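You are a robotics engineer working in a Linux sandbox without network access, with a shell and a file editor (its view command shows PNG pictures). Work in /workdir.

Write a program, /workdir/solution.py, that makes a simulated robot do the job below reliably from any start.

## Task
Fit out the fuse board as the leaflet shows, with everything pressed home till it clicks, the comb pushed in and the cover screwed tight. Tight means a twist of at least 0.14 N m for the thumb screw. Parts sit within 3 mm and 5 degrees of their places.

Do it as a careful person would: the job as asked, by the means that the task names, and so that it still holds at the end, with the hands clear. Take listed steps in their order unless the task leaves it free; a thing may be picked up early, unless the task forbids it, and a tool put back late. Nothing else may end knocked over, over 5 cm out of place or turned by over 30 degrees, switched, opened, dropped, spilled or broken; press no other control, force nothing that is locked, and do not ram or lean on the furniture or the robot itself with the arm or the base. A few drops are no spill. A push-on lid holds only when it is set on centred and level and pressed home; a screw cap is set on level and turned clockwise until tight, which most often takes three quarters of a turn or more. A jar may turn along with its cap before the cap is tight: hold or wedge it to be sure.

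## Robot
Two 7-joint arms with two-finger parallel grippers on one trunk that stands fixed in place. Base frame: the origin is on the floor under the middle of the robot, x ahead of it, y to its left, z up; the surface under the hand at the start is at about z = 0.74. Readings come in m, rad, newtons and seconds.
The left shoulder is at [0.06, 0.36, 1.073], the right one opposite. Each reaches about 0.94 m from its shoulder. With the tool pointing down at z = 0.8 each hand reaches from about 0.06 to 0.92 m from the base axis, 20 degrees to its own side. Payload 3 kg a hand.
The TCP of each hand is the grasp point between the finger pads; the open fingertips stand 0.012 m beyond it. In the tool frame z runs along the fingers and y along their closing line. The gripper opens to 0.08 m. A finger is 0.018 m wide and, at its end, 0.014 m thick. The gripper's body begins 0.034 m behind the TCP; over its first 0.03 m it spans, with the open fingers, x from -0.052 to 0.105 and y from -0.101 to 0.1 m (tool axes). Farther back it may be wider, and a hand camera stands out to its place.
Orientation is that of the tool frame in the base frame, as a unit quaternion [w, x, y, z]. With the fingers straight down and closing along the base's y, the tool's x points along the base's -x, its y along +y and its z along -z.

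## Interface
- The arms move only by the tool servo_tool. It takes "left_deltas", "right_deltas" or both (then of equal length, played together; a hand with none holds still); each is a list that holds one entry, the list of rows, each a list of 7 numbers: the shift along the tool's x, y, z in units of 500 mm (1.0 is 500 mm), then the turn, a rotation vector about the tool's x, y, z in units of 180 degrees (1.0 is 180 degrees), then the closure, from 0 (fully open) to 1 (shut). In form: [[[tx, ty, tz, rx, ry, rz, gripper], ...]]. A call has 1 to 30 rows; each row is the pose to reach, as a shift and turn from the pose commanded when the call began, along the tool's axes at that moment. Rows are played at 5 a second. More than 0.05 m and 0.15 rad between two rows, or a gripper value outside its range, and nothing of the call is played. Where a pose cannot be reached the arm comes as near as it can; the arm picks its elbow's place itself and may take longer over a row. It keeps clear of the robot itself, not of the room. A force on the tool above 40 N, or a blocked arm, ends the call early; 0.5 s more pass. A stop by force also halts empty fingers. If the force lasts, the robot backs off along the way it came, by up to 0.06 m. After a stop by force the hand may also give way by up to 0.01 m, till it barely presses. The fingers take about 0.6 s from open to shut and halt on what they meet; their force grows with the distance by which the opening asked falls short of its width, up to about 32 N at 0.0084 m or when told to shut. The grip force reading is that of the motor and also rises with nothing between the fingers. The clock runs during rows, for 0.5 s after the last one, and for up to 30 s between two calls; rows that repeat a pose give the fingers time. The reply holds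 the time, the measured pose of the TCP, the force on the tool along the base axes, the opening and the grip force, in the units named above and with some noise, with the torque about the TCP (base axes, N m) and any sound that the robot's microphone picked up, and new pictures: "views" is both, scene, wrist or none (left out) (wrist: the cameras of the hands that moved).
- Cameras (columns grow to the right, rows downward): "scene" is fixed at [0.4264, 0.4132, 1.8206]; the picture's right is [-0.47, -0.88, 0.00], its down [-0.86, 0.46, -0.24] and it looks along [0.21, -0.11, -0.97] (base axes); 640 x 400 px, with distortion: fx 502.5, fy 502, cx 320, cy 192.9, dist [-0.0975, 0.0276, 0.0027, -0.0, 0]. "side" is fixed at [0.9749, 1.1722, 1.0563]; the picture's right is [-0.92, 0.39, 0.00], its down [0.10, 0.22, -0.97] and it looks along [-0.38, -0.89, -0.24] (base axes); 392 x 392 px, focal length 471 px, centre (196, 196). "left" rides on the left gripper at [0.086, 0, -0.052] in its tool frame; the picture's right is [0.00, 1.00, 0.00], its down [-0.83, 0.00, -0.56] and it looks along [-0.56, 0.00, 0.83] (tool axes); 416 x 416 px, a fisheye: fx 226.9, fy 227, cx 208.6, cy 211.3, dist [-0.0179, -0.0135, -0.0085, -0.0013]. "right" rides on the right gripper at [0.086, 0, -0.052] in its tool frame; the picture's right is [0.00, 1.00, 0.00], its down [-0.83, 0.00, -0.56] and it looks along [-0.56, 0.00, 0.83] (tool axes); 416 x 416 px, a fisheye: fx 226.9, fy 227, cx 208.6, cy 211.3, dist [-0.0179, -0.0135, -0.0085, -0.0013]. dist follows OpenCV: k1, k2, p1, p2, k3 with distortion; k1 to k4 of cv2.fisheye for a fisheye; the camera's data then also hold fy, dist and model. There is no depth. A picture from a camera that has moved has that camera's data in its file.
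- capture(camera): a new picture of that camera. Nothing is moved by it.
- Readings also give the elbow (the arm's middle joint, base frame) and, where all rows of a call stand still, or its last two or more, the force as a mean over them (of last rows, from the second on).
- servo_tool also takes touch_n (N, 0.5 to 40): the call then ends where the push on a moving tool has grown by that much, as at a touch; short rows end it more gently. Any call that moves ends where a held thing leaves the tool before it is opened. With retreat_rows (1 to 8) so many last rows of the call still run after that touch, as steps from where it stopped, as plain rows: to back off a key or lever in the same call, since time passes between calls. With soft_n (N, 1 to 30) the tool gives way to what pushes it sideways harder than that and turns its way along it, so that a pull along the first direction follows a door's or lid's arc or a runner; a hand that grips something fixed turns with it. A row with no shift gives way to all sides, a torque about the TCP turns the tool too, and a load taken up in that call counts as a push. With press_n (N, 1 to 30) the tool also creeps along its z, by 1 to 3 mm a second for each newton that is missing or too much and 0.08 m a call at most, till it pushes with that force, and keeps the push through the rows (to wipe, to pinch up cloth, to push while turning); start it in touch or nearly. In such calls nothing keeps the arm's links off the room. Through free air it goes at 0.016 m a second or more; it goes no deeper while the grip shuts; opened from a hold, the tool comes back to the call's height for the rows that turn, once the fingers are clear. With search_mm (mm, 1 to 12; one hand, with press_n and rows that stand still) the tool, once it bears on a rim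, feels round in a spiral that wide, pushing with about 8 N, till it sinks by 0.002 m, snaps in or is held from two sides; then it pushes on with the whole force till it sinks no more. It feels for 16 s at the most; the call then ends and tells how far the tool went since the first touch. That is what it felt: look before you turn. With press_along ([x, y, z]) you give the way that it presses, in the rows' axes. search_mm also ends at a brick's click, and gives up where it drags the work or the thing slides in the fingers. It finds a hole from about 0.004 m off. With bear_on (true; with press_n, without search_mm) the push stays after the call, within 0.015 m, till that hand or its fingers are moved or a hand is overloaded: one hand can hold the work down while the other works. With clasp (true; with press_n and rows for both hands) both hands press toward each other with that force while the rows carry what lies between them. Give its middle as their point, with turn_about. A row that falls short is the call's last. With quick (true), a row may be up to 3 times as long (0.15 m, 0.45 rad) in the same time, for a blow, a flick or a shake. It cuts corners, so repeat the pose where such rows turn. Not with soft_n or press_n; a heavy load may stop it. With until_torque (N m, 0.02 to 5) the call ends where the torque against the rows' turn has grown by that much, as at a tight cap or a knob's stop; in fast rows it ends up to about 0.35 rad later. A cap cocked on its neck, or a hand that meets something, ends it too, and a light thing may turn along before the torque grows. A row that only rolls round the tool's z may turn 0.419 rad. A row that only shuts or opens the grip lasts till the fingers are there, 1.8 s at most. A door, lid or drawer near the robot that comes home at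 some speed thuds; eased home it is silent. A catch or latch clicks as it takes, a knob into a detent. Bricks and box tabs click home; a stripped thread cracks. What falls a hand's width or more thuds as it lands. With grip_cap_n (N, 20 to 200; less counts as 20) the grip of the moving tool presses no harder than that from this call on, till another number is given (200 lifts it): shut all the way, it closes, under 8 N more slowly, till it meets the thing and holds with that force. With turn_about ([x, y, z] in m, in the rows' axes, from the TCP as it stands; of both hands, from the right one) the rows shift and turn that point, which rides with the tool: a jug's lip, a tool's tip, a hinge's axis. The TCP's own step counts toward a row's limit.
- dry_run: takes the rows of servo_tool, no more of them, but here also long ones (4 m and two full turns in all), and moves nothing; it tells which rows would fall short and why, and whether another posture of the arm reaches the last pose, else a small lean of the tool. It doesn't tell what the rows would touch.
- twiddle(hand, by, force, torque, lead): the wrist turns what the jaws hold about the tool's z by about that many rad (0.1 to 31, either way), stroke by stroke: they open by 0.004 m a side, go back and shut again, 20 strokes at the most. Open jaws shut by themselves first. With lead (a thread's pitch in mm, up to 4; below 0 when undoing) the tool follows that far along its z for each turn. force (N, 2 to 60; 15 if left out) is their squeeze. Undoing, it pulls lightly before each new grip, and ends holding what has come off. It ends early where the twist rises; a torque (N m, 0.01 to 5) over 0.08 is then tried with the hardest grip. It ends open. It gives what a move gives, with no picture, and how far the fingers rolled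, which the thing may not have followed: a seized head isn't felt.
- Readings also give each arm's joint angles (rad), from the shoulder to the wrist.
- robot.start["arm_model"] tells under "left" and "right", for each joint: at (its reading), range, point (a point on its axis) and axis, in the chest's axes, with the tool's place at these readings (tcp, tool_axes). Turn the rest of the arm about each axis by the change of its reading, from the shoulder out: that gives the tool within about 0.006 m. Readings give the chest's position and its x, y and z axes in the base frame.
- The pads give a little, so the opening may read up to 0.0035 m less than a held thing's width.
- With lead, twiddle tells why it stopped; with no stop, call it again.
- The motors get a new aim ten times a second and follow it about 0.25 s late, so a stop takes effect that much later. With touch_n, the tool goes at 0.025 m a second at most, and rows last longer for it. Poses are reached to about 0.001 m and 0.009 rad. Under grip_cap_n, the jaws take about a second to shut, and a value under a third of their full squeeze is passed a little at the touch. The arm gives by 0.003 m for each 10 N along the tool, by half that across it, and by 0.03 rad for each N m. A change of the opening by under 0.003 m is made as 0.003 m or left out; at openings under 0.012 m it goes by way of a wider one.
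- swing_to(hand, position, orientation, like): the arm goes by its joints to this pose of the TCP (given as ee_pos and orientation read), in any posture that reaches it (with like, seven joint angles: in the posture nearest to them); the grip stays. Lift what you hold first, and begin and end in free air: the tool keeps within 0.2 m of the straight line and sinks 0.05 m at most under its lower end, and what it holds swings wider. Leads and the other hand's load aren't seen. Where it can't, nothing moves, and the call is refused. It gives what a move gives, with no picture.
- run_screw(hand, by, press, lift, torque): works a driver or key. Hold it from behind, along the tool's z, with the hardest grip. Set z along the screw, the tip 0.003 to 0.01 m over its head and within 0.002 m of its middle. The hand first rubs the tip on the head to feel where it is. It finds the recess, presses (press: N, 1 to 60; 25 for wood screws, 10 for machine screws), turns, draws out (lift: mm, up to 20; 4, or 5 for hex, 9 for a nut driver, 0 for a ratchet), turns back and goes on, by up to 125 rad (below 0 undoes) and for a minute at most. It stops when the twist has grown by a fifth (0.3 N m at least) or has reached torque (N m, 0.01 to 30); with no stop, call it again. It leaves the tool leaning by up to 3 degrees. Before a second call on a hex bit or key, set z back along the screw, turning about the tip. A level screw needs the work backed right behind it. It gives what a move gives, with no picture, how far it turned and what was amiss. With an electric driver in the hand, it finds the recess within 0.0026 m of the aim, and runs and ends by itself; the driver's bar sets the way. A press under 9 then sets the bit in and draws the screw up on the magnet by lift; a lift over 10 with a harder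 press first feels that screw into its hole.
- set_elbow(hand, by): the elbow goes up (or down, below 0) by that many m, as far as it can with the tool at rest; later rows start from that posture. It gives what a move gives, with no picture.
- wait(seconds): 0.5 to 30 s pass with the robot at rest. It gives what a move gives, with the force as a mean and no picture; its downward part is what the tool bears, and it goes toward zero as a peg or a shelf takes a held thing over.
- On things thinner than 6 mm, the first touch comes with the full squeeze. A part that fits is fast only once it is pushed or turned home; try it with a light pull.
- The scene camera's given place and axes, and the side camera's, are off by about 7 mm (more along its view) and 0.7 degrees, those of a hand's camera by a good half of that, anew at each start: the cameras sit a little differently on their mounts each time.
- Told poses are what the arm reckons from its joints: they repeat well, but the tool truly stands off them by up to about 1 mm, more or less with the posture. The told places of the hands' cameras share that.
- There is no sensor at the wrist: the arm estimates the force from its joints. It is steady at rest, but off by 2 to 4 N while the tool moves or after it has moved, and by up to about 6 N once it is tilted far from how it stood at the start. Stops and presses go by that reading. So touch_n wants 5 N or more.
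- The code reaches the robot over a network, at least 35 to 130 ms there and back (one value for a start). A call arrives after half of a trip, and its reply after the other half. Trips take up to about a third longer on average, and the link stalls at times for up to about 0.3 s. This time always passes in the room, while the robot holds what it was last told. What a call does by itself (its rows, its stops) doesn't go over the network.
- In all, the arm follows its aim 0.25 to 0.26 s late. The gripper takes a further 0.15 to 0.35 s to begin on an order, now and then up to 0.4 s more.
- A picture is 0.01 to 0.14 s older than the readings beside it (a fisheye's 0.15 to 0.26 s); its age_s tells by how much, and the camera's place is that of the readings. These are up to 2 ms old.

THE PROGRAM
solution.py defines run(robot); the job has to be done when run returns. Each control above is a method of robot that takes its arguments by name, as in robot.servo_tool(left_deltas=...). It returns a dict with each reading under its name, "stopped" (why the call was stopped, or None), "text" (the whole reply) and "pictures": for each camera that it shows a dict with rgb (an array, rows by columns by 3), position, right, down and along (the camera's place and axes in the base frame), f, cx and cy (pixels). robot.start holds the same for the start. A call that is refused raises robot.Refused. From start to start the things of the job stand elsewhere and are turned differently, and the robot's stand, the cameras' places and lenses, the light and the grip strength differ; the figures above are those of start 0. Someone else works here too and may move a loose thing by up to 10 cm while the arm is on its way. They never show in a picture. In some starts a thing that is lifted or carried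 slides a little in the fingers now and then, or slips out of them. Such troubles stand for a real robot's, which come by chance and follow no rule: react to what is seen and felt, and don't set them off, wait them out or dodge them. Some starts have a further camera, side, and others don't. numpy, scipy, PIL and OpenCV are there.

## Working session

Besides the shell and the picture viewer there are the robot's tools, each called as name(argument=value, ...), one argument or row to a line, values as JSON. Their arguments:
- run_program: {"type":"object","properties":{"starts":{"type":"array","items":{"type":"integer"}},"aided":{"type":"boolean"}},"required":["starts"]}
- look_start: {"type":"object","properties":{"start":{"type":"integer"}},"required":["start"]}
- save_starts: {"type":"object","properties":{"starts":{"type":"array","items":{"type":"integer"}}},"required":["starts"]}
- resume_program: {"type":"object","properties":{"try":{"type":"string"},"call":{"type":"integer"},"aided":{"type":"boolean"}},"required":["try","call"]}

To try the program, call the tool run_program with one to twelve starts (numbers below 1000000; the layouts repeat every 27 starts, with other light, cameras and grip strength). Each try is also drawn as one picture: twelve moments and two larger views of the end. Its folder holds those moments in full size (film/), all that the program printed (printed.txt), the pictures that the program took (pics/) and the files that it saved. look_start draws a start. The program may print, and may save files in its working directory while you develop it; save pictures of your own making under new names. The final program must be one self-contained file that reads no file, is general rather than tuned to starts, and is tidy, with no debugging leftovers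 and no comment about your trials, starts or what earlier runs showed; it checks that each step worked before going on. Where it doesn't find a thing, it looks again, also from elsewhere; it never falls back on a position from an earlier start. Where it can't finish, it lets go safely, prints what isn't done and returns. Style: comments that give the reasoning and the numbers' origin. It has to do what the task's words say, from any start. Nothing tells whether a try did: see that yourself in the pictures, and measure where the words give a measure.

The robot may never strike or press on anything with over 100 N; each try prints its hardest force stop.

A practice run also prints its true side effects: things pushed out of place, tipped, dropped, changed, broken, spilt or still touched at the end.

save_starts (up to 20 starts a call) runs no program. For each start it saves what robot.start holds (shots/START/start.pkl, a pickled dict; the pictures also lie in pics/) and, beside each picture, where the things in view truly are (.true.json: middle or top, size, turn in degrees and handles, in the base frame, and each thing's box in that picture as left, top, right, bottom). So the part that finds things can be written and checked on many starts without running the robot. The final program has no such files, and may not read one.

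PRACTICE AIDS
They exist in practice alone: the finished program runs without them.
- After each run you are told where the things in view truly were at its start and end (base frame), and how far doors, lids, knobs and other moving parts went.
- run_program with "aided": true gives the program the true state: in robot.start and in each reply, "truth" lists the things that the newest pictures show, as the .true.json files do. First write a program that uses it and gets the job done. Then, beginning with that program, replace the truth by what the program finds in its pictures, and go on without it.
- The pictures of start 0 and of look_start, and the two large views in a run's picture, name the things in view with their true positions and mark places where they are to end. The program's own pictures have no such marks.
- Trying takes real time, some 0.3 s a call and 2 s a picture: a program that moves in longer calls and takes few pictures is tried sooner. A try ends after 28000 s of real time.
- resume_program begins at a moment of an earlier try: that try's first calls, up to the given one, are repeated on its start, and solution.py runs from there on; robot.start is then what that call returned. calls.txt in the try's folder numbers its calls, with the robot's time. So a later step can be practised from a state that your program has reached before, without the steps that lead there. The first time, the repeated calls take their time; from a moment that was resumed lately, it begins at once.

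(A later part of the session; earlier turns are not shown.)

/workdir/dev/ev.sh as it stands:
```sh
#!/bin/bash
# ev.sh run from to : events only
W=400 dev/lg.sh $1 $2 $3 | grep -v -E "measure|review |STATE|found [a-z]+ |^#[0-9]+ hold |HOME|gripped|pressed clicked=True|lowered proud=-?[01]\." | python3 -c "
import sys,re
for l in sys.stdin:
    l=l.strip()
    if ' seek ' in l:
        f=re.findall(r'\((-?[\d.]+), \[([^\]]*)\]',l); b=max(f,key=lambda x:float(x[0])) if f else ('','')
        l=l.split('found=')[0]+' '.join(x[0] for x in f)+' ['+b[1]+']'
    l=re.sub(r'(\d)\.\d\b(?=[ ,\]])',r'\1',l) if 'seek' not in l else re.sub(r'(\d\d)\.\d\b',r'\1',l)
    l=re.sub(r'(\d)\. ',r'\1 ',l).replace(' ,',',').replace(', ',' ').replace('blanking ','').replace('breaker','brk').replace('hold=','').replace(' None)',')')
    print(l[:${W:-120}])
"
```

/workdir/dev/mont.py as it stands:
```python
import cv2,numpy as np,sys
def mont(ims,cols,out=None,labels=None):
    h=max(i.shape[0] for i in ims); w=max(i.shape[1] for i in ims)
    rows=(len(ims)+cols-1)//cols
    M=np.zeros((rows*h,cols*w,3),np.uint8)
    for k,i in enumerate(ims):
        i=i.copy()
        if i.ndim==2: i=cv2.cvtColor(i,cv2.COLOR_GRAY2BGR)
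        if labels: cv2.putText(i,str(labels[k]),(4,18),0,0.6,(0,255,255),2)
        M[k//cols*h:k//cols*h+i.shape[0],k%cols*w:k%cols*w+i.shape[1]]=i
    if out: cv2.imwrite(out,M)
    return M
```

```bash
cd /workdir; cat src/70_scene.py
```

```text
# --------------------------------------------------------------------------------------
# What is known about the bench, and how the left hand gets about in it and looks at it.
# --------------------------------------------------------------------------------------

FULL = BENCH + 82 * MM  # the top of the full box; of the things as they are laid out, only the leaflet is higher
OVER_LEAFLET = BENCH + 0.33
# Merits: a thing in plain view has 1.2 to 1.6 at its true pose, one in shade or before its own
# colour 0.7 and more. On its wrong side it may reach 1.3, and at a wrong place 0.5.
SURE, LIKELY, FOUND = 1.4, 1.15, 0.6
GRIPPED = (0.01, 0.0003, 0.01, 0.01, 0.2, 0.01)  # a held part can only slide and turn between the pads
LENT = (0.01, 0.002, 0.01, 0.015, 0.2, 0.015)  # seen from the other arm, the errors of both add to that
COMPASS = np.array([spin(z=k * np.pi / 8)[:3, 0] for k in range(16)])
LEVELS = 20  # voxels of 4 mm, up to the top of the full box


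class Scene:
    def __init__(self, robot):
        self.robot = robot
        self.arm, self.helper = Arm(robot, "left"), Arm(robot, "right")
        self.camera = Camera(robot.start["pictures"]["left"])
        self.box, self.leaflet = Thing("box", box_shape()), Thing("leaflet", leaflet_shape())
        self.rack = Thing("rack", rack_shape())
        self.parts = leaflet_order(self.box)
        self.bench = None
        self.reserved = []  # (shape, pose) of the hand where it needs room, which is to be kept free
        self.held = None  # the part in the hand
        self.in_hand = None  # and its pose in the tool frame
        self.lent = self.in_helper = None  # the same for the right hand
        self.chance = np.random.default_rng(0)  # so that a second look comes from other sides

    def known(self, *without):
        return [t for t in (self.box, self.leaflet, self.rack, *self.parts)
                if t.pose is not None and t not in (self.held, self.lent, *without)]

    def solids(self, *without):
        return [(t.shape, t.pose) for t in self.known(*without)]

    def missing(self):
        return [p for p in self.parts if p.pose is None and not p.home]

    # Getting about

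    def body(self, tool):
        """The hand, and what it holds, as (shape, pose)."""
        hand = hand_shape(round(self.arm.opening / MM)), tool
        return [hand] + ([(self.held.shape, tool @ self.in_hand)] if self.held else [])

    def cruise(self):
        """A height that clears all but the leaflet. A part that has fallen may lie on top of the others."""
        tops = [apply(T, shape.corners)[:, 2].max() for shape, T in self.solids(self.leaflet)]
        return max([FULL] + tops + [FULL + p.shape.radius for p in self.missing() if p.guess is not None]) + 13 * MM

    def above(self, tool, level=None):
        """The tool raised or lowered so that all that moves with it is just above the things, or a level."""
        level = level or self.cruise()
        return shift(z=level - min(apply(T, s.corners)[:, 2].min() for s, T in self.body(tool))) @ tool

    def is_free(self, tool, relief):
        return all(relief.headroom(shape, T[:3, :3], T[None, :3, 3])[0] > 2 * MM for shape, T in self.body(tool))

    def rise(self, level=None):
        """Goes up to above the things. Where there is room, a held part is drawn in from the bench's
        edge on the way: if it should fall, it has to stay on the bench."""
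        way, top = [self.arm.pose], self.above(self.arm.pose, level)[2, 3]
        relief = Relief(self.solids(), 10 * MM) if self.held else None
        while (left := top - way[-1][2, 3]) > 3 * MM:
            T = way[-1]
            if self.held:
                aside = [X for X in (shift(*step) @ T for step in 25 * MM * COMPASS) if self.is_free(X, relief)]
                T = max([T] + aside, key=lambda X: min(self.bench.margin(apply(X @ self.in_hand, self.held.shape.middle)), 0.12))
            way.append(shift(z=min(left, 16 * MM)) @ T)
        if way[1:]:
            self.arm.follow(way[1:])

    def travel(self, goal):
        """Goes to a pose above the things, bending the way round the leaflet where needed."""
        route = [max(T, self.above(T), key=lambda X: X[2, 3]) for T in self.arm.route(goal)[:-1]] + [goal]
        wide, narrow = (Relief(self.solids(), gap) for gap in (12 * MM, 1 * MM))
        if not self.is_free(goal, narrow):
            raise NoWay("the hand has no room at a pose")
        bulge = np.sqrt(np.sin(np.pi * np.arange(1, len(route) + 1) / len(route)).clip(0))
        away = -self.leaflet.pose[:3, 1] if self.leaflet.pose is not None else UP
        for relief, detour in itertools.product((wide, narrow), (0, 0.03, 0.06, 0.1, 0.15)):
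            way = [shift(*(share * detour * away)) @ T for share, T in zip(bulge, route)]
            if all(self.is_free(T, relief) for T in way[:-1]):
                return self.arm.move(*way)
        raise NoWay("there is no free way")

    def descend(self, goal, force=8):
        """Goes to a pose among the things, feeling its way. Returns how far it stayed short."""
        stopped = self.arm.follow([goal], touch_n=force)
        if stopped and "changed by as much" not in stopped:
            raise Setback(stopped)
        return np.linalg.norm(goal[:3, 3] - self.arm.pose[:3, 3])

    # Looking

    def look(self):
        """A picture from where the hand is. It also shows whether a held part has slid."""
        picture = self.robot.capture(camera="left")["pictures"]["left"]
        hand = [(hand_shape(round(self.arm.opening / MM), False), self.arm.pose)]
        if self.held:
            self.check_hold(View(self.camera, picture, hand))
        return View(self.camera, picture, hand + self.body(self.arm.pose)[1:])

    def look_from(self, tools, count=99):
        """Pictures from so many of the poses as can be reached."""
        views = []
        for tool in tools:
            if len(views) < count:
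                with contextlib.suppress(NoWay):
                    self.travel(max(tool, self.above(tool), key=lambda T: T[2, 3]))
                    views.append(self.look())
        return views

    def viewpoint(self, point, height, turn):
        """A tool pose above a point, drawn in to where the arm is at ease."""
        shoulder = self.arm.points[0, :2]
        bearing = np.arctan2(*(point[:2] - shoulder)[::-1])
        radius = np.clip(np.linalg.norm(point[:2] - shoulder), 0.37, 0.76)
        return shift(*shoulder, BENCH + height) @ spin(z=bearing) @ shift(x=radius) @ spin(z=turn) @ DOWN

    def overview(self, turn):
        """Pictures of all that the left arm can reach, from above the leaflet's top."""
        stops = (0.45, 30), (0.7, 22), (0.7, 0), (0.45, 0), (0.45, -30), (0.45, -55), (0.7, -45), (0.7, -22)
        points = [self.arm.points[0] + spin(z=bearing * DEG)[:3, 0] * radius for radius, bearing in stops]
        return self.look_from([self.viewpoint(point, 0.34, turn) for point in points])

    def look_round(self, point):
        """Pictures of a place from four sides; from higher up where the leaflet is in the way."""
        views = []
        for turn in (np.array([-135, -45, 45, 135]) + self.chance.uniform(-10, 10, 4)) * DEG:
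            # The camera looks ahead of the fingers, so the hand stands back a little.
            views += self.look_from([self.viewpoint(point, height, turn) @ shift(x=back) for height, back in
                                     ((0.16, 0.04), (0.16, 0), (0.24, 0.04), (0.24, 0), (0.34, 0))], 1)
        return views

    def look_at_box(self):
        """Measures the box from over each end, as the hand stands when it holds the cover."""
        stops = (100, 90), (-100, 90), (0, 0), (0, 180)
        self.measure(self.box, self.look_from(
            [self.box.pose @ shift_mm(x, -10, 130) @ spin(z=turn * DEG) @ DOWN for x, turn in stops], 2))

    def measure(self, thing, views):
        """Refines a thing's pose by new pictures. If they do not show it there, it is lost."""
        search = Search(views, self.solids(thing))
        if thing is self.box and not search.nearest(thing.shape, thing.pose):
            return  # the camera looks away from it
        merit, T = search.relocate(thing.shape, thing.pose)
        note("measure", thing.name, merit=merit, edges=search.edge_support(thing.shape, T), moved=mm(inverse(thing.pose) @ T))
        snap(views, thing.shape, T, self.solids(thing))
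        # The box fills the picture, so its colours fit even when it has been moved: edges decide.
        if merit < FOUND or thing is self.box and search.edge_support(thing.shape, T) < 0.3:
            raise thing.lose("is not where it was")
        thing.pose = T

    def find_held(self, search, shape, tool, expected, slack):
        """The merit and the pose of a shape between the pads of the hand at `tool`."""
        def settle(T):
            T = fit(shape, T, [layer.view for layer in search.layers], search.known, slack, tool)
            return search.merit(shape, T), T

        # It keeps its place unless another one fits clearly better.
        merit, T = settle(expected)
        turns = (0,) if search.edge_support(shape, T) > 0.45 else (0, -35, 35, -70, 70)
        slid = [settle(search.polish(shape, tool @ spin(y=turn * DEG) @ inverse(tool) @ expected, [2, 4, 0], tool))
                for turn in turns]
        return max([(merit + 0.12, T)] + slid, key=lambda found: found[0])

    def check_hold(self, view):
        """Finds the held part between the fingers. If it has slid, the step has to be thought over."""
        shape, tool = self.held.shape, self.arm.pose
        search, expected = Search([view], self.solids()), tool @ self.in_hand
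        merit, T = self.find_held(search, shape, tool, expected, GRIPPED)
        distance, angle = apart(*(X @ shift(*shape.middle) for X in (expected, T)))
        (before, _, shown), (after, _, _) = (view.find(apply(inverse(view.pose) @ X, shape.points)) for X in (expected, T))
        drift = np.median(np.linalg.norm(after - before, axis=1)[shown]) if shown.any() else 0
        note("hold", self.held.name, merit=merit, edges=search.edge_support(shape, T), drift=drift, moved=mm(inverse(tool) @ T @ inverse(self.in_hand)))
        snap([view], shape, T, search.known)
        # One picture tells a small part's pose only to 3 pixels, or to 3 mm and 4 degrees: under
        # that, the pose from before the grip is the better one.
        has_slid = drift > 3 and (distance > 3 * MM or angle > 4 * DEG)
        if has_slid or isinstance(self.held, Cover):
            self.in_hand = inverse(tool) @ T
        if has_slid:
            raise Setback(f"the {self.held.name} has slid in the fingers")

    # Finding

    def on_bench(self, points):
        """Whether points are over the bench. The leaflet is left out, as it shows pictures of the parts."""
        local = apply(inverse(self.leaflet.pose), points)
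        return (self.bench.margin(points) > 0) & ((local[..., 1] < 15 * MM) | (abs(local[..., 0]) > self.leaflet.shape.high[0]))

    def survey(self):
        """Finds the box, calibrates the camera on it, and then finds everything else."""
        box, leaflet = self.box, self.leaflet
        self.rise(OVER_LEAFLET)
        self.camera.error, views = np.eye(4), []
        for turn in (0, 90 * DEG, -60 * DEG):
            box.pose = leaflet.pose = None
            views += self.overview(turn)
            balance(self.camera, views)
            search = Search(views)
            search.set_region(np.array([0.7, 0.3]), 0.55, 0.27, 12 * MM)
            merits = []
            for thing in (box, leaflet):
                merit, thing.pose = search.find(thing.shape, thing.lies, lambda points: points[..., 0] > 0)
                search.explain(thing.shape, thing.pose)
                merits.append(merit)
            note("survey", merits=np.round(merits, 2).tolist())
            if min(merits) > FOUND:
                break
        else:
            raise Setback("the box or the leaflet was not found")

        # x, y, z in the box's frame, the tool's turn, and its lean about its x and y.
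        stops = ((0, -60, 340, 90, 0, 0), (0, -10, 170, 90, 0, 0), (0, -20, 130, 170, 0, 0), (0, -20, 130, 10, 0, 0),
                 (0, -30, 135, 90, 25, 0), (0, -30, 135, 90, -25, 0), (0, -60, 130, 90, 0, 25), (0, 0, 130, 90, 0, -20))
        close = self.look_from([box.pose @ shift_mm(x, y, z) @ spin(z=turn * DEG) @ DOWN @ spin(x=a * DEG, y=b * DEG)
                                for x, y, z, turn, a, b in stops])
        box.pose = calibrate(self.camera, box.shape, box.pose, close, self.solids(box))
        self.measure(box, close)
        search = Search(views + close, self.solids(leaflet))
        leaflet.pose = search.refine(leaflet.shape, leaflet.pose, LYING)
        search.explain(leaflet.shape, leaflet.pose)
        self.bench = Bench(search, box.pose)
        self.find_standing(search)
        self.bench = Bench(search, box.pose)

    def find_standing(self, search):
        """Finds the parts that stand on the bench; large ones first, as they could hide small ones."""
        def order(part):
            return isinstance(part, Plug), part.shape.mark == PAINT["grey"], -np.prod(part.shape.high - part.shape.low)

        search.set_region(self.box.middle(), 0.52, 0.085, 4 * MM)
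        merit, T = search.find(rack_shape(RACK_HOLES), FACES[:1], self.on_bench)
        note("found rack", merit=merit, at=mm(T))
        # These pictures are from far off, and each find is looked at again before it is gripped.
        if merit > FOUND / 2:
            self.rack.pose = T
            search.explain(rack_shape(RACK_HOLES), T)
            for screw, x in zip((p for p in self.parts if isinstance(p, Screw)), RACK_HOLES):
                screw.pose = T @ shift_mm(x, 0, 6)
        for part in sorted((p for p in self.parts if not isinstance(p, Screw)), key=order):
            merit, T = search.find(part.shape, FACES[:1], self.on_bench)
            note("found", part.name, merit=merit, at=mm(T))
            if merit > FOUND / 2:
                part.pose = T
                search.explain(part.shape, T)

    def seek(self, search, thing, point):
        """The merit and the pose of a thing that may have fallen anyhow near this point."""
        def judged(T):
            T = search.refine(shape, T, LOOSE)
            return search.merit(shape, T), T

        def best():
            return max(found, key=lambda f: f[0])

        shape = thing.shape
        search.set_region(point, 0.22, 0.15, max(4 * MM, shape.radius / 20))
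        merit, T = search.find(shape, thing.lies, self.on_bench)
        if not thing.loose:
            return merit, T
        # Flat on the bench is the likeliest, and is measured best. It may also be about where it
        # was, or lie on something, or lean against it.
        found = [(merit + 0.08, T), judged(search.relocate(shape, thing.guess)[1])]
        levels = round(LEVELS * 4 * MM / search.step)
        if best()[0] < SURE:
            found.append(search.find(shape, thing.lies, self.on_bench, levels))
        if best()[0] < LIKELY:
            search.set_region(apply(best()[1], shape.middle), shape.radius + 0.04, 0.15, search.step)
            found.append(search.find(shape, slants(), self.on_bench, levels))
        T = best()[1]
        found += [judged(T @ turn) for turn in look_alikes(shape)]
        note("seek", thing.name, found=[(round(m, 2), mm(T).tolist()) for m, T in found if m > best()[0] - 0.25])
        return best()

    def review(self, point):
        """Looks round a point, checks the known things there, and seeks those that are missing."""
        views = self.look_round(point)
        keep(self, views, point)
        parts = [p for p in self.parts if not p.home and p is not self.held]
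        # Large things come first, as they hide and carry the small ones.
        for things in ([p for p in parts if isinstance(p, Cover)], [self.box], [p for p in parts if not isinstance(p, Cover)]):
            search = Search(views, self.solids(*things))
            # Nothing else looks like the box, and it has to be found even if it is half hidden.
            enough = 0.7 * FOUND if self.box in things else FOUND
            for thing in things:
                if thing.pose is not None and search.shows(thing.shape, thing.pose):
                    merit, thing.pose = search.relocate(thing.shape, thing.pose)
                    note("review", thing.name, merit=merit)
                    if merit < enough:
                        thing.lose("has been moved")
            for thing in things:
                if thing.pose is not None:
                    search.explain(thing.shape, thing.pose)
            for thing in things:
                if thing.pose is None and thing.guess is not None and np.linalg.norm((thing.middle() - point)[:2]) < 0.25:
                    merit, T = self.seek(search, thing, point)
                    snap(views, thing.shape, T, search.known, 4)
                    if merit > enough:
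                        thing.pose, thing.guess = T, None
                        search.explain(thing.shape, T)

    def find_again(self, thing):
        """Looks for a thing where it was last, and then all over the bench."""
        def untried(points):
            return np.all([self.on_bench(points)] + [np.linalg.norm(points[..., :2] - place[:2], axis=-1) > 0.08
                                                     for place in thing.not_at], 0)

        last = thing.guess
        if last is not None:
            self.review(thing.middle())
        if thing.pose is None:
            search = Search(self.overview(self.chance.uniform(-1.5, 1.5)), self.solids())
            search.set_region(self.bench.points.mean(0), 0.55, 0.1, max(4 * MM, thing.shape.radius / 20))
            levels = 3 if isinstance(thing, Screw) else 1  # it may stand in the rack
            thing.guess = search.find(thing.shape, thing.lies, untried, levels)[1]
            thing.not_at.append(thing.middle())
            self.review(thing.middle())
        if thing.pose is None:
            thing.guess = last
            raise Setback(f"the {thing.name} was not found")
```

```bash
cd /workdir; cat src/75_plan.py
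```

```text
# --------------------------------------------------------------------------------------
# Choosing grips.
# --------------------------------------------------------------------------------------

LEANS = np.array([0, -10, 10, -20, 20, -32, 32, -45, 45, -58, 58]) * DEG
ROLLS = 0, -10, 10, -20, 20  # degrees
PLAYS = (7 * MM, 0), (4 * MM, 0.3), (2.5 * MM, 0.8)  # between an open finger and its part, with the cost
TIGHT = 1 * MM  # the hand is placed to within that
BACK = shift(z=-0.14)  # from this far back, a hand can roll without touching the other one
# Costs are in one currency: 1 is about as bad as leaning the tool by 25 degrees.
REGRIP = 4  # for setting a part down on its way, to take it another way round
BLOCKER = 5  # for first taking another part out of the way
HANDOVER = 8  # for lending a part to the right hand, to take it back another way round

# `grasp` is the tool in the part's frame, once the fingers have rolled the part by `roll`.
# `target` is the pose that it can then be brought to.
Hold = collections.namedtuple("Hold", "cost grasp width opening roll target blocker", defaults=[None] * 6)


def lean_cost(axes):
    """For a tool with these axes: upright is best, and the fingers have to close sideways."""
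    lean = np.arccos(np.clip(-axes[..., 2, 2], -1, 1))
    return np.where((lean < 60 * DEG) & (abs(axes[..., 2, 1]) < 0.6), (lean / (30 * DEG)) ** 2 + 0.5 * lean, np.inf)


def reach_cost(scene, tool):
    """For the arm's posture at this pose and on the way down to it."""
    postures = [scene.arm.posture(T) for T in (tool, scene.above(tool))]
    if any(joints is None for joints in postures):
        return np.inf
    # The forearm and the wrist, about 65 mm in radius, have to stay clear of the things too.
    elbow, wrist = scene.arm.forward(postures[0])[1][3:5]
    links = np.linspace(elbow, wrist, 8)
    near = scene.solids() if links[:, 2].min() < scene.cruise() + 0.065 else [(scene.leaflet.shape, scene.leaflet.pose)]
    if min(links[:, 2].min() - BENCH, *(s.distances(apply(inverse(T), links)).min() for s, T in near)) < 0.065:
        return np.inf
    return 4 * max(0, 0.8 - min(joints[3] for joints in postures))


class Room:
    """The room for the hand among some things. The loose ones, but for one, could be taken away.

    The hand has to stay `tight` from them, less the depth by which it may graze them from above.
    """

    def __init__(self, things, but=None, tight=TIGHT, graze=0):
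        self.least = tight - graze
        self.loose = [t for t in things if t.loose and t is not but]
        self.levels = [(Relief([(t.shape, t.pose) for t in some], gap), cost) for some, gap, cost in (
            ([t for t in things if t is not but], 3.5 * MM, 1), (things, tight, BLOCKER),
            ([t for t in things if t not in self.loose], tight, np.inf))]

    def costs(self, opening, axes, places):
        hand = hand_shape(round(opening / MM))
        costs = np.zeros(len(places))
        for relief, cost in self.levels:
            open_ = np.flatnonzero(costs > 0) if cost > BLOCKER else np.arange(len(places))
            costs[open_[relief.headroom(hand, axes, places[open_]) < self.least]] = cost
        return costs

    def cost(self, opening, tool):
        return self.costs(opening, tool[:3, :3], tool[None, :3, 3])[0]

    def blocker(self, opening, tool):
        """The loose thing that is most in the way of the hand at this pose, if any."""
        if self.cost(opening, tool) < BLOCKER:
            return None
        hand = hand_shape(round(opening / MM))
        return min(self.loose, key=lambda t: Relief([(t.shape, t.pose)], TIGHT).headroom(
            hand, tool[:3, :3], tool[None, :3, 3])[0])


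def approaches(part, T, rolls=(0,)):
    """For a part at this pose, per direction of the tool: its axes, the part's width, places with
    their costs, and the roll. Central and upright grips cost least, and one that has failed more.

    Closing fingers can roll a thin part by a few degrees, so the hand need not be square to it.
    """
    up = T[2, :3]
    for faces, side, lean in itertools.product(part.faces, SIDES, LEANS):
        axes, middle = faces.axes(-up, side, lean), shift(*faces.points.mean(0))
        lever = np.linalg.norm(np.cross(faces.points - part.shape.middle, up), axis=1)
        costs = faces.cost + faces.costs(axes, part.shape) + (lever - lever.min()) / (15 * MM)
        usable = np.isfinite(costs)
        for angle in rolls if faces.width < 25 * MM else (0,):
            roll = middle @ spin(*angle * DEG * unit(np.cross(faces.closing, up))) @ inverse(middle)
            tool = T @ roll @ pose(part.shape.middle, axes)
            cost = abs(angle) / 6 + lean_cost(tool[:3, :3])
            if usable.any() and np.isfinite(cost):
                yield axes, faces.width, faces.points[usable], costs[usable] + cost + 2 * part.failures(tool), roll


def seats(part):
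    """(cost, pose) of each way in which the part may be let go at its place."""
    return [(cost, part.place() @ entry @ twin) for cost, entry in part.entries for twin in part.twins]


def on_spot(shape, spot, turn):
    """The pose of a shape that is turned this way and touches the bench, with its middle over the spot."""
    T = pose(spot, turn[:3, :3]) @ shift(*-shape.middle)
    return shift(z=BENCH - apply(T, shape.corners)[:, 2].min()) @ T


def stopovers(scene, part, rests):
    """(cost, pose) of the part on the bare bench, in each of several (cost, turn) and on two spots:
    well clear of all things, far from the edge, easy to reach, and near where it is."""
    bench, shape, size = scene.bench, part.shape, (scene.bench.SIZE,) * 2
    free = Relief(scene.solids(part) + scene.reserved, bench.STEP).at(bench.points) == 0
    # The leaflet hides what is behind it.
    free &= apply(inverse(scene.leaflet.pose), bench.points)[:, 1] < 0
    maps = np.float32(np.dstack([ndimage.distance_transform_edt(free.reshape(size)) * bench.STEP, bench.room.reshape(size)]))
    reach = np.linalg.norm(bench.points[:, :2] - scene.arm.points[0, :2], axis=1)
    effort = 0.7 * np.maximum(abs(reach - 0.58) - 0.14, 0) + 0.06 * np.linalg.norm(bench.points - part.middle(), axis=1)
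    targets = []
    for (cost, rest), yaw in itertools.product(rests, range(0, 360, 90)):
        turn = spin(z=heading(bench.frame) + yaw * DEG) @ rest
        cells = np.rint(apply(turn, shape.skin[0] - shape.middle)[:, :2] / bench.STEP).astype(int)
        half = abs(cells).max()
        footprint = np.zeros((2 * half + 1,) * 2, np.uint8)
        footprint[tuple((cells + half).T)] = 1
        clear, room = cv2.erode(maps, footprint).reshape(-1, 2).T
        # The hand's body reaches 0.1 m to the sides.
        worth = np.where(np.minimum(clear, room) > 0, clear.clip(0, 0.1) + 2 * room.clip(0, 0.07) - effort, -np.inf)
        for extra in (0, 0.5):
            if worth.max() > -np.inf:
                spot = bench.points[worth.argmax()]
                targets.append((REGRIP + cost + extra, on_spot(shape, spot, turn)))
                worth[np.linalg.norm(bench.points - spot, axis=1) < 0.08] = -np.inf
    return targets


def anywhere(scene, part):
    """The stopovers of a part that only has to be out of the way: it may lie on any side."""
    return stopovers(scene, part, part.rests + [(3, lie) for lie in part.lies[1:]])


def plan(scene, part, targets, graze=0):
    """The best Hold to bring a part to one of several (cost, pose). If there is none, its cost is endless."""
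    if not part.keyed:
        # A round part can be gripped at any turn: one pair of its faces is set level and square to the arm.
        axis, reach = part.pose[:3, 2], part.pose[:3, 3] - scene.arm.points[0]
        across = unit(np.cross(axis, reach if abs(axis[2]) > 0.95 else UP))
        part.pose = pose(part.pose[:3, 3], np.c_[across, np.cross(axis, across), axis])
    ways = list(approaches(part, part.pose, ROLLS))
    here, there = Room(scene.known(), part, graze=graze), Room(scene.known(part), graze=graze)

    @functools.cache
    def pick(i):
        """Per place of a direction: its cost with the room around it, and the best opening."""
        axes, width, points, costs, roll = ways[i]
        T = part.pose @ roll
        if reach_cost(scene, T @ pose(points[costs.argmin()], axes)) == np.inf:
            return costs + np.inf, None
        where = T[:3, :3] @ axes, apply(T, points)
        openings = np.minimum([width + 2 * play for play, _ in PLAYS], 0.08)
        room = np.array([here.costs(opening, *where) + extra for opening, (_, extra) in zip(openings, PLAYS)])
        # On their way to the faces, the fingers may not meet anything either.
        return costs + np.maximum(room.min(0), there.costs(width + 4 * MM, *where)), openings[room.argmin(0)]

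    best = Hold(np.inf)
    extras, turns = np.array([extra for extra, _ in targets]), np.array([T[:3, :3] for _, T in targets])
    bounds = np.array([costs.min() + extras + lean_cost(turns.reshape(-1, 3, 3) @ axes) for axes, _, _, costs, _ in ways])
    for i, k in zip(*np.unravel_index(bounds.argsort(None), (len(ways), len(targets)))):
        least = bounds[i, k]
        if least >= best.cost - 0.2:
            break
        (axes, width, points, plain, roll), (costs, openings), T = ways[i], pick(i), targets[k][1]
        costs = costs + least - plain.min()
        hopeful = np.flatnonzero(costs < best.cost)
        if len(hopeful):
            costs = costs[hopeful] + there.costs(width + 2 * LET_GO, T[:3, :3] @ axes, apply(T, points[hopeful]))
            j = hopeful[costs.argmin()]
            grasp = pose(points[j], axes)
            if costs.min() < best.cost:
                cost = costs.min() + reach_cost(scene, part.pose @ roll @ grasp) + reach_cost(scene, T @ grasp)
                if cost < best.cost:
                    best = Hold(cost, grasp, width, openings[j], roll, T)
    if best.grasp is None:
        return best
    tool = part.pose @ best.roll @ best.grasp
    return best._replace(blocker=here.blocker(best.opening, tool) or there.blocker(best.width + 4 * MM, tool)
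                         or there.blocker(best.width + 2 * LET_GO, best.target @ best.grasp))


def gaps(opening, axes, places, shape, T):
    """How far a hand with these axes stays from a shape at T, at each of the places."""
    hand, there = hand_shape(round(opening / MM)), inverse(T)
    mine = apply(there, places[:, None] + hand.points[::3] @ axes.T)
    its = (apply(T, shape.points[::3]) - places[:, None]) @ axes
    return np.minimum(*(s.distances(points.reshape(-1, 3)).min(0).reshape(len(places), -1).min(1)
                        for s, points in ((shape, mine), (hand, its))))


def beside(part, ways, *others):
    """The cheapest Hold, of ways like those of `approaches`, that leaves room for the other hand
    in each of these Holds. Both hands come from above, so they point 75 to 145 degrees apart."""
    best = Hold(np.inf)
    for axes, width, points, costs in sorted(ways, key=lambda way: way[3].min()):
        if all(np.cos(146 * DEG) < axes[:, 2] @ other.grasp[:3, 2] < np.cos(74 * DEG) for other in others):
            opening = min(width + 2 * PLAYS[0][0], 0.08)
            hands = [(hand_shape(round(other.opening / MM)), other.grasp, 3 * TIGHT) for other in others]
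            for shape, T, least in hands + [(part.shape, np.eye(4), 0)]:
                points, costs = points[costs < best.cost], costs[costs < best.cost]
                if len(costs):
                    gap = gaps(opening, axes, points, shape, T) - least
                    costs = np.where(gap > 0, costs + np.maximum(0, 3 * MM - gap) / (3 * MM), np.inf)
            if len(costs) and costs.min() < best.cost:
                best = Hold(costs.min(), pose(points[costs.argmin()], axes), width, opening)
    return best


def final_ways(scene, part):
    """Like `approaches`, for the grips with which the part can be put in its place."""
    room, ways = Room(scene.known(part)), []
    for extra, T in seats(part):
        for axes, width, points, costs, _ in approaches(part, T):
            crowding = room.costs(width + 2 * LET_GO, T[:3, :3] @ axes, apply(T, points))
            if crowding.min() < BLOCKER:
                points, costs = points[crowding < BLOCKER], (costs + crowding)[crowding < BLOCKER]
                ways.append((axes, width, points, costs + extra + reach_cost(scene, T @ pose(points[costs.argmin()], axes))))
    return sorted(ways, key=lambda way: way[3].min())


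def plan_loan(scene, part, first):
    """The right hand's best Hold on a part that the left hand has in one Hold and needs in another."""
    ways = []
    for faces, side, turn in itertools.product(part.faces, SIDES, np.arange(0, 360, 22.5)):
        axes = faces.axes(np.roll(faces.closing, 1), side, turn * DEG)
        lever = np.linalg.norm(faces.points - part.shape.middle, axis=1)
        ways.append((axes, faces.width, faces.points, faces.costs(axes, part.shape) + lever / (50 * MM)))
    best, least = Hold(np.inf), beside(part, ways, first).cost
    for axes, width, points, costs in final_ways(scene, part):
        if least + costs.min() < best.cost - 0.5:
            last = Hold(costs.min(), pose(points[costs.argmin()], axes), width, min(width + 2 * PLAYS[0][0], 0.08))
            loan = beside(part, ways, first, last)
            if loan.cost + last.cost < best.cost:
                best = loan._replace(cost=loan.cost + last.cost)
    return best


def meeting(scene, left, right):
    """A pose of a part over the bench at which hands with these grasps lean toward each other."""
    points, leaflet = scene.bench.points + (scene.cruise() + 0.1 - BENCH) * UP, scene.leaflet
    # Both arms are at ease half a metre ahead. If it should fall, it has to land on the bench.
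    spot = points[np.argmax(scene.bench.margin(points).clip(-1, 0.15) - 0.5 * np.linalg.norm(points[:, :2] - (0.5, 0), axis=1)
                            + leaflet.shape.distances(apply(inverse(leaflet.pose), points))[0].clip(0, 0.22))]
    down, across = unit(left[:3, 2] + right[:3, 2]), unit(right[:3, 2] - left[:3, 2])
    level = pose(turn=[np.cross(down, across), across, -down]) @ shift(*-(left[:3, 3] + right[:3, 3]) / 2)
    relief = Relief(scene.solids(), 5 * MM)
    for tilt, yaw in itertools.product((0, 15, -15, 30, -30), (0, -25, 25)):
        T = shift(*spot) @ spin(z=yaw * DEG) @ spin(y=tilt * DEG) @ level
        if all(arm.posture(tool) is not None and relief.headroom(hand_shape(80), tool[:3, :3], tool[None, :3, 3])[0] > 5 * MM
               for arm, grasp in ((scene.arm, left), (scene.helper, right)) for tool in (T @ grasp, T @ grasp @ BACK)):
            return T
    raise NoWay("the hands cannot meet")


def grip_room(scene, part, steps):
    """For the part after each of the steps: the hand's headroom in the roomiest grip, up to 4 mm."""
    relief = Relief([(t.shape, t.pose) for t in scene.known() if not t.loose], TIGHT)
    best = np.full(len(steps), -np.inf)
    for axes, width, points, costs, roll in approaches(part, part.pose, ROLLS):
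        T = part.pose @ roll
        places = apply(T, points)
        places = places[np.argsort(costs - places[:, 2] / MM)[:3]]
        if scene.arm.posture(pose(places[0], T[:3, :3] @ axes)) is not None:
            hand, cramped = hand_shape(round(width / MM) + 8), np.flatnonzero(best < 4 * MM)
            room = relief.headroom(hand, T[:3, :3] @ axes, (steps[cramped, None] + places).reshape(-1, 3))
            best[cramped] = np.maximum(best[cramped], room.reshape(-1, len(places)).max(1))
    return np.minimum(best, 4 * MM)


def plan_drag(scene, part):
    """For a part that cannot be gripped: a pose of the shut fingers on its top, a step toward a place
    where the hand has more room, and the headroom there."""
    shape, T, hand = part.shape, part.pose, hand_shape(0)
    others, own = Relief(scene.solids(part), 0.25 * MM), Relief([(shape, T)], 0.25 * MM)
    # It may slide along what it touches, but it cannot climb.
    ways = COMPASS @ spin(z=heading(scene.box.pose))[:3, :3].T
    paths = np.arange(0, 33)[:, None] * 5 * MM * ways[:, None]
    headroom = others.headroom(shape, T[:3, :3], T[:3, 3] + paths.reshape(-1, 3)).reshape(len(ways), -1)
    free = np.minimum.accumulate(headroom, 1) > min(headroom[0, 0], 0) - 1.5 * MM
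    free &= scene.bench.margin(part.middle() + paths) > min(shape.radius, scene.bench.margin(part.middle()))
    steps = paths[free & np.isin(np.arange(33), (2, 4, 7, 11, 16, 23, 32))]
    rooms = grip_room(scene, part, steps)
    top = apply(T, shape.skin[0])
    top = top[top[:, 2] - BENCH > own.at(top) - 2.5 * MM][:80]
    # A little chance is mixed in, so that a drag that did nothing is not just repeated.
    worth = rooms - 0.02 * abs(np.linalg.norm(steps, axis=1) - 35 * MM) + scene.chance.uniform(0, MM, len(steps))
    others = Relief(scene.solids(part), TIGHT)
    for k in np.argsort(-worth)[:20]:
        for lean, yaw in itertools.product(LEANS[:9], range(0, 360, 30)):
            axes = (spin(z=heading(scene.box.pose) + yaw * DEG) @ DOWN @ spin(y=lean))[:3, :3]
            places = top - own.headroom(hand, axes, top)[:, None] * UP
            for share in np.linspace(0, 1, 7):
                places = places[others.headroom(hand, axes, places + share * steps[k]) > 2 * MM]
            if len(places):
                tool = pose(min(places, key=lambda p: np.linalg.norm((p - part.middle())[:2])), axes)
                if reach_cost(scene, tool) + reach_cost(scene, shift(*steps[k]) @ tool) < np.inf:
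                    return tool, steps[k], rooms[k]
    return None, None, -np.inf
```

```bash
cd /workdir; cat dev/lg.sh; for s in 2; do wc -l runs/029_start$s/log.txt; grep -n -E "GROUP|DROP|HOME" runs/029_start$s/log.txt | cut -c1-110 | tail -5; done; ls runs/029_start2 | grep -v fit_ | head -40
```

```text
#!/bin/bash
# lg.sh run from to [all]
d=$(ls -d runs/$1* | head -1)
awk -v a=$2 -v b=$3 -v all=$4 '{n=$1; sub("#","",n); if (n+0>=a && n+0<=b && (all!="" || substr($0,1,1)=="#")) print}' $d/log.txt | sed -E 's/np\.float(64|32)\(([^)]*)\)/\2/g; s/array\(//g; s/ +/ /g; s/\[ /[/g; s/-?0\.([] ,])/0\1/g; s/merit=/m/; s/edges=/e/; s/moved=//' | cut -c1-${W:-170}
631 runs/029_start2/log.txt
296:#214 HOME grey breaker 7 
322:#232 HOME grey breaker 8 
348:#250 HOME red breaker 9 
374:#268 HOME green breaker 10 
386:#276 DROP comb carry box=[  9. -62.  96.]
calls.txt
film
film.png
log.txt
pics
printed.txt
review_0285.pkl
review_0294.pkl
review_0305.pkl
review_0315.pkl
review_0324.pkl
review_0335.pkl
review_0344.pkl
review_0355.pkl
review_0364.pkl
review_0375.pkl
review_0385.pkl
review_0395.pkl
review_0404.pkl
review_0413.pkl
review_0422.pkl
review_0432.pkl
review_0442.pkl
review_0452.pkl
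review_0462.pkl
solution.py
state_1.pkl
state_10.pkl
state_11.pkl
state_12.pkl
state_2.pkl
state_3.pkl
state_4.pkl
state_5.pkl
state_6.pkl
state_7.pkl
state_8.pkl
state_9.pkl
```

```bash
cd /workdir; W=220 dev/ev.sh 029_start2/ 268 340 2>&1 | head -40; ls -d runs/029_start2*
```

```text
awk: fatal: cannot open file `runs/029_start2/calls.txt/log.txt' for reading: Not a directory
runs/029_start2
runs/029_start25
```

```bash
cd /workdir; W=220 dev/ev.sh 029_start2 268 340 2>&1 | head -40
```

```text
#268 plan comb (3 [0 -6 24 179 0 15]) 22 0)
#276 DROP comb carry box=[9 -62 96.]
#277 !! dropped
#285 seek comb 1.48 1.49 1.49 [669 296 759 -30 95 -117]
#285 plan comb None
#285 drag comb tool=[718 327 785 86 157 0 ] step=[-135 -85 0 ] room=4.0
#294 seek comb 1.51 1.53 1.53 [668 296 763 -30 99 -114]
#294 plan comb None
#294 drag comb tool=[662 292 790 66 121 -27] step=[-9 54 0 ] room=4.0
#305 seek comb 1.5 1.51 1.5 [668 296 763 -33 106 -109]
#305 plan comb None
#305 drag comb tool=[710 323 789 72 132 -20] step=[-13 78 0 ] room=4.0
#315 seek comb 1.51 1.49 1.5 [668 297 763 -32 108 -108]
#315 plan comb None
#315 drag comb tool=[674 293 786 86 157 0 ] step=[7 34 0 ] room=-7.34
#324 seek comb 1.51 1.49 1.49 [669 297 763 -31 105 -111]
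#324 plan comb None
#324 drag comb tool=[671 299 788 66 121 -27] step=[-28 20 0 ] room=-5.77
#335 seek comb 1.49 1.49 1.49 [669 296 763 -31 106 -109]
#335 plan comb None
#335 drag comb tool=[675 293 786 86 157 0 ] step=[7 34 0 ] room=-7.01
```

```bash
cd /workdir; cat dev/off.py; grep -n "review_" dev/dbg.py; ls runs/029_start2/film | head -20
```

```text
# offline helpers
import sys,glob,json,pickle,time
for _f in sorted(glob.glob('/workdir/src/[1-8]*.py')): exec(compile(open(_f).read(),_f,'exec'))
STATE=''
exec(open('/workdir/dev/dbg.py').read())
import builtins; print=builtins.print
def out(line,show=False):
    if VERBOSE: builtins.print(line)
VERBOSE=False
def snap(*a,**k): pass
def keep(*a): pass
sys.path.insert(0,'/workdir/dev')
from mont import mont
STARTS=[0,1,2,3,4,5,8,11,13,16,17,21]
class Fake:
    Refused=KeyError
    def __init__(s,n=0): s.start=pickle.load(open(f'/workdir/shots/{n}/start.pkl','rb'))
def job_from(path):
    st=pickle.load(open(path,'rb')); r=Fake(); r.start={**r.start,**st['start'],'pictures':{'left':{**st['pic'],'rgb':np.zeros((416,416,3))}}}
    job=Job(r); load_state(job,st)
    V=[View(job.camera,dict(rgb=v['rgb'],position=v['told'][:3,3],right=v['told'][:3,0],down=v['told'][:3,1],along=v['told'][:3,2]),[(hand_shape(round(v['opening']/MM),False),v['tool'])]) for v in st.get('views',[])]
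    return job,V,st
def draw(view,things,others=(),k=2):
    im=cv2.resize(view.rgb[...,::-1].astype(np.uint8),None,fx=k,fy=k,interpolation=cv2.INTER_CUBIC)
    for i,(s,T) in enumerate(things):
        e=Edges(view,s,T,things[:i]+things[i+1:]+list(others))
        if not len(e.points): continue
        o,w,_=e.measure(T,2)
        for p,oo,ww in zip(view.camera.pixels(apply(inverse(view.pose)@T,e.points)),o,w):
            cv2.circle(im,tuple(int(x) for x in ((p+.5)*k-.5)*8),5,(0,255,0) if ww>.2 and abs(oo)<1 else (255,0,255),-1,cv2.LINE_AA,3)
    return im[::-1,::-1].copy()
def pic_views(d,cam,first=0,last=9999,opening=80):
    """views from a run's pics folder"""
    V=[]
    for f in sorted(glob.glob(f'{d}/pics/*_left.json'),key=lambda x:int(x.split('/')[-1].split('_')[0])):
        n=int(f.split('/')[-1].split('_')[0])
        if not first<=n<=last: continue
        j=json.load(open(f)); j['rgb']=cv2.imread(f[:-5]+'.png')[...,::-1]
        told=pose(j['position'],np.transpose([j['right'],j['down'],j['along']]))
        seat=pose((0.086,0,-0.052),np.transpose([[0,1,0],[-0.829,0,-0.559],[-0.559,0,0.829]]))
        v=View(cam,j,[(hand_shape(opening,False),told@inverse(seat))]); v.n=n; V.append(v)
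    return V
26:    pickle.dump(st,open(f'review_{Dbg.n:04d}.pkl','wb'))
00_0s.png
01_39s.png
02_98s.png
03_123s.png
04_177s.png
05_250s.png
06_343s.png
07_478s.png
08_687s.png
09_808s.png
10_962s.png
11_1140s.png
```

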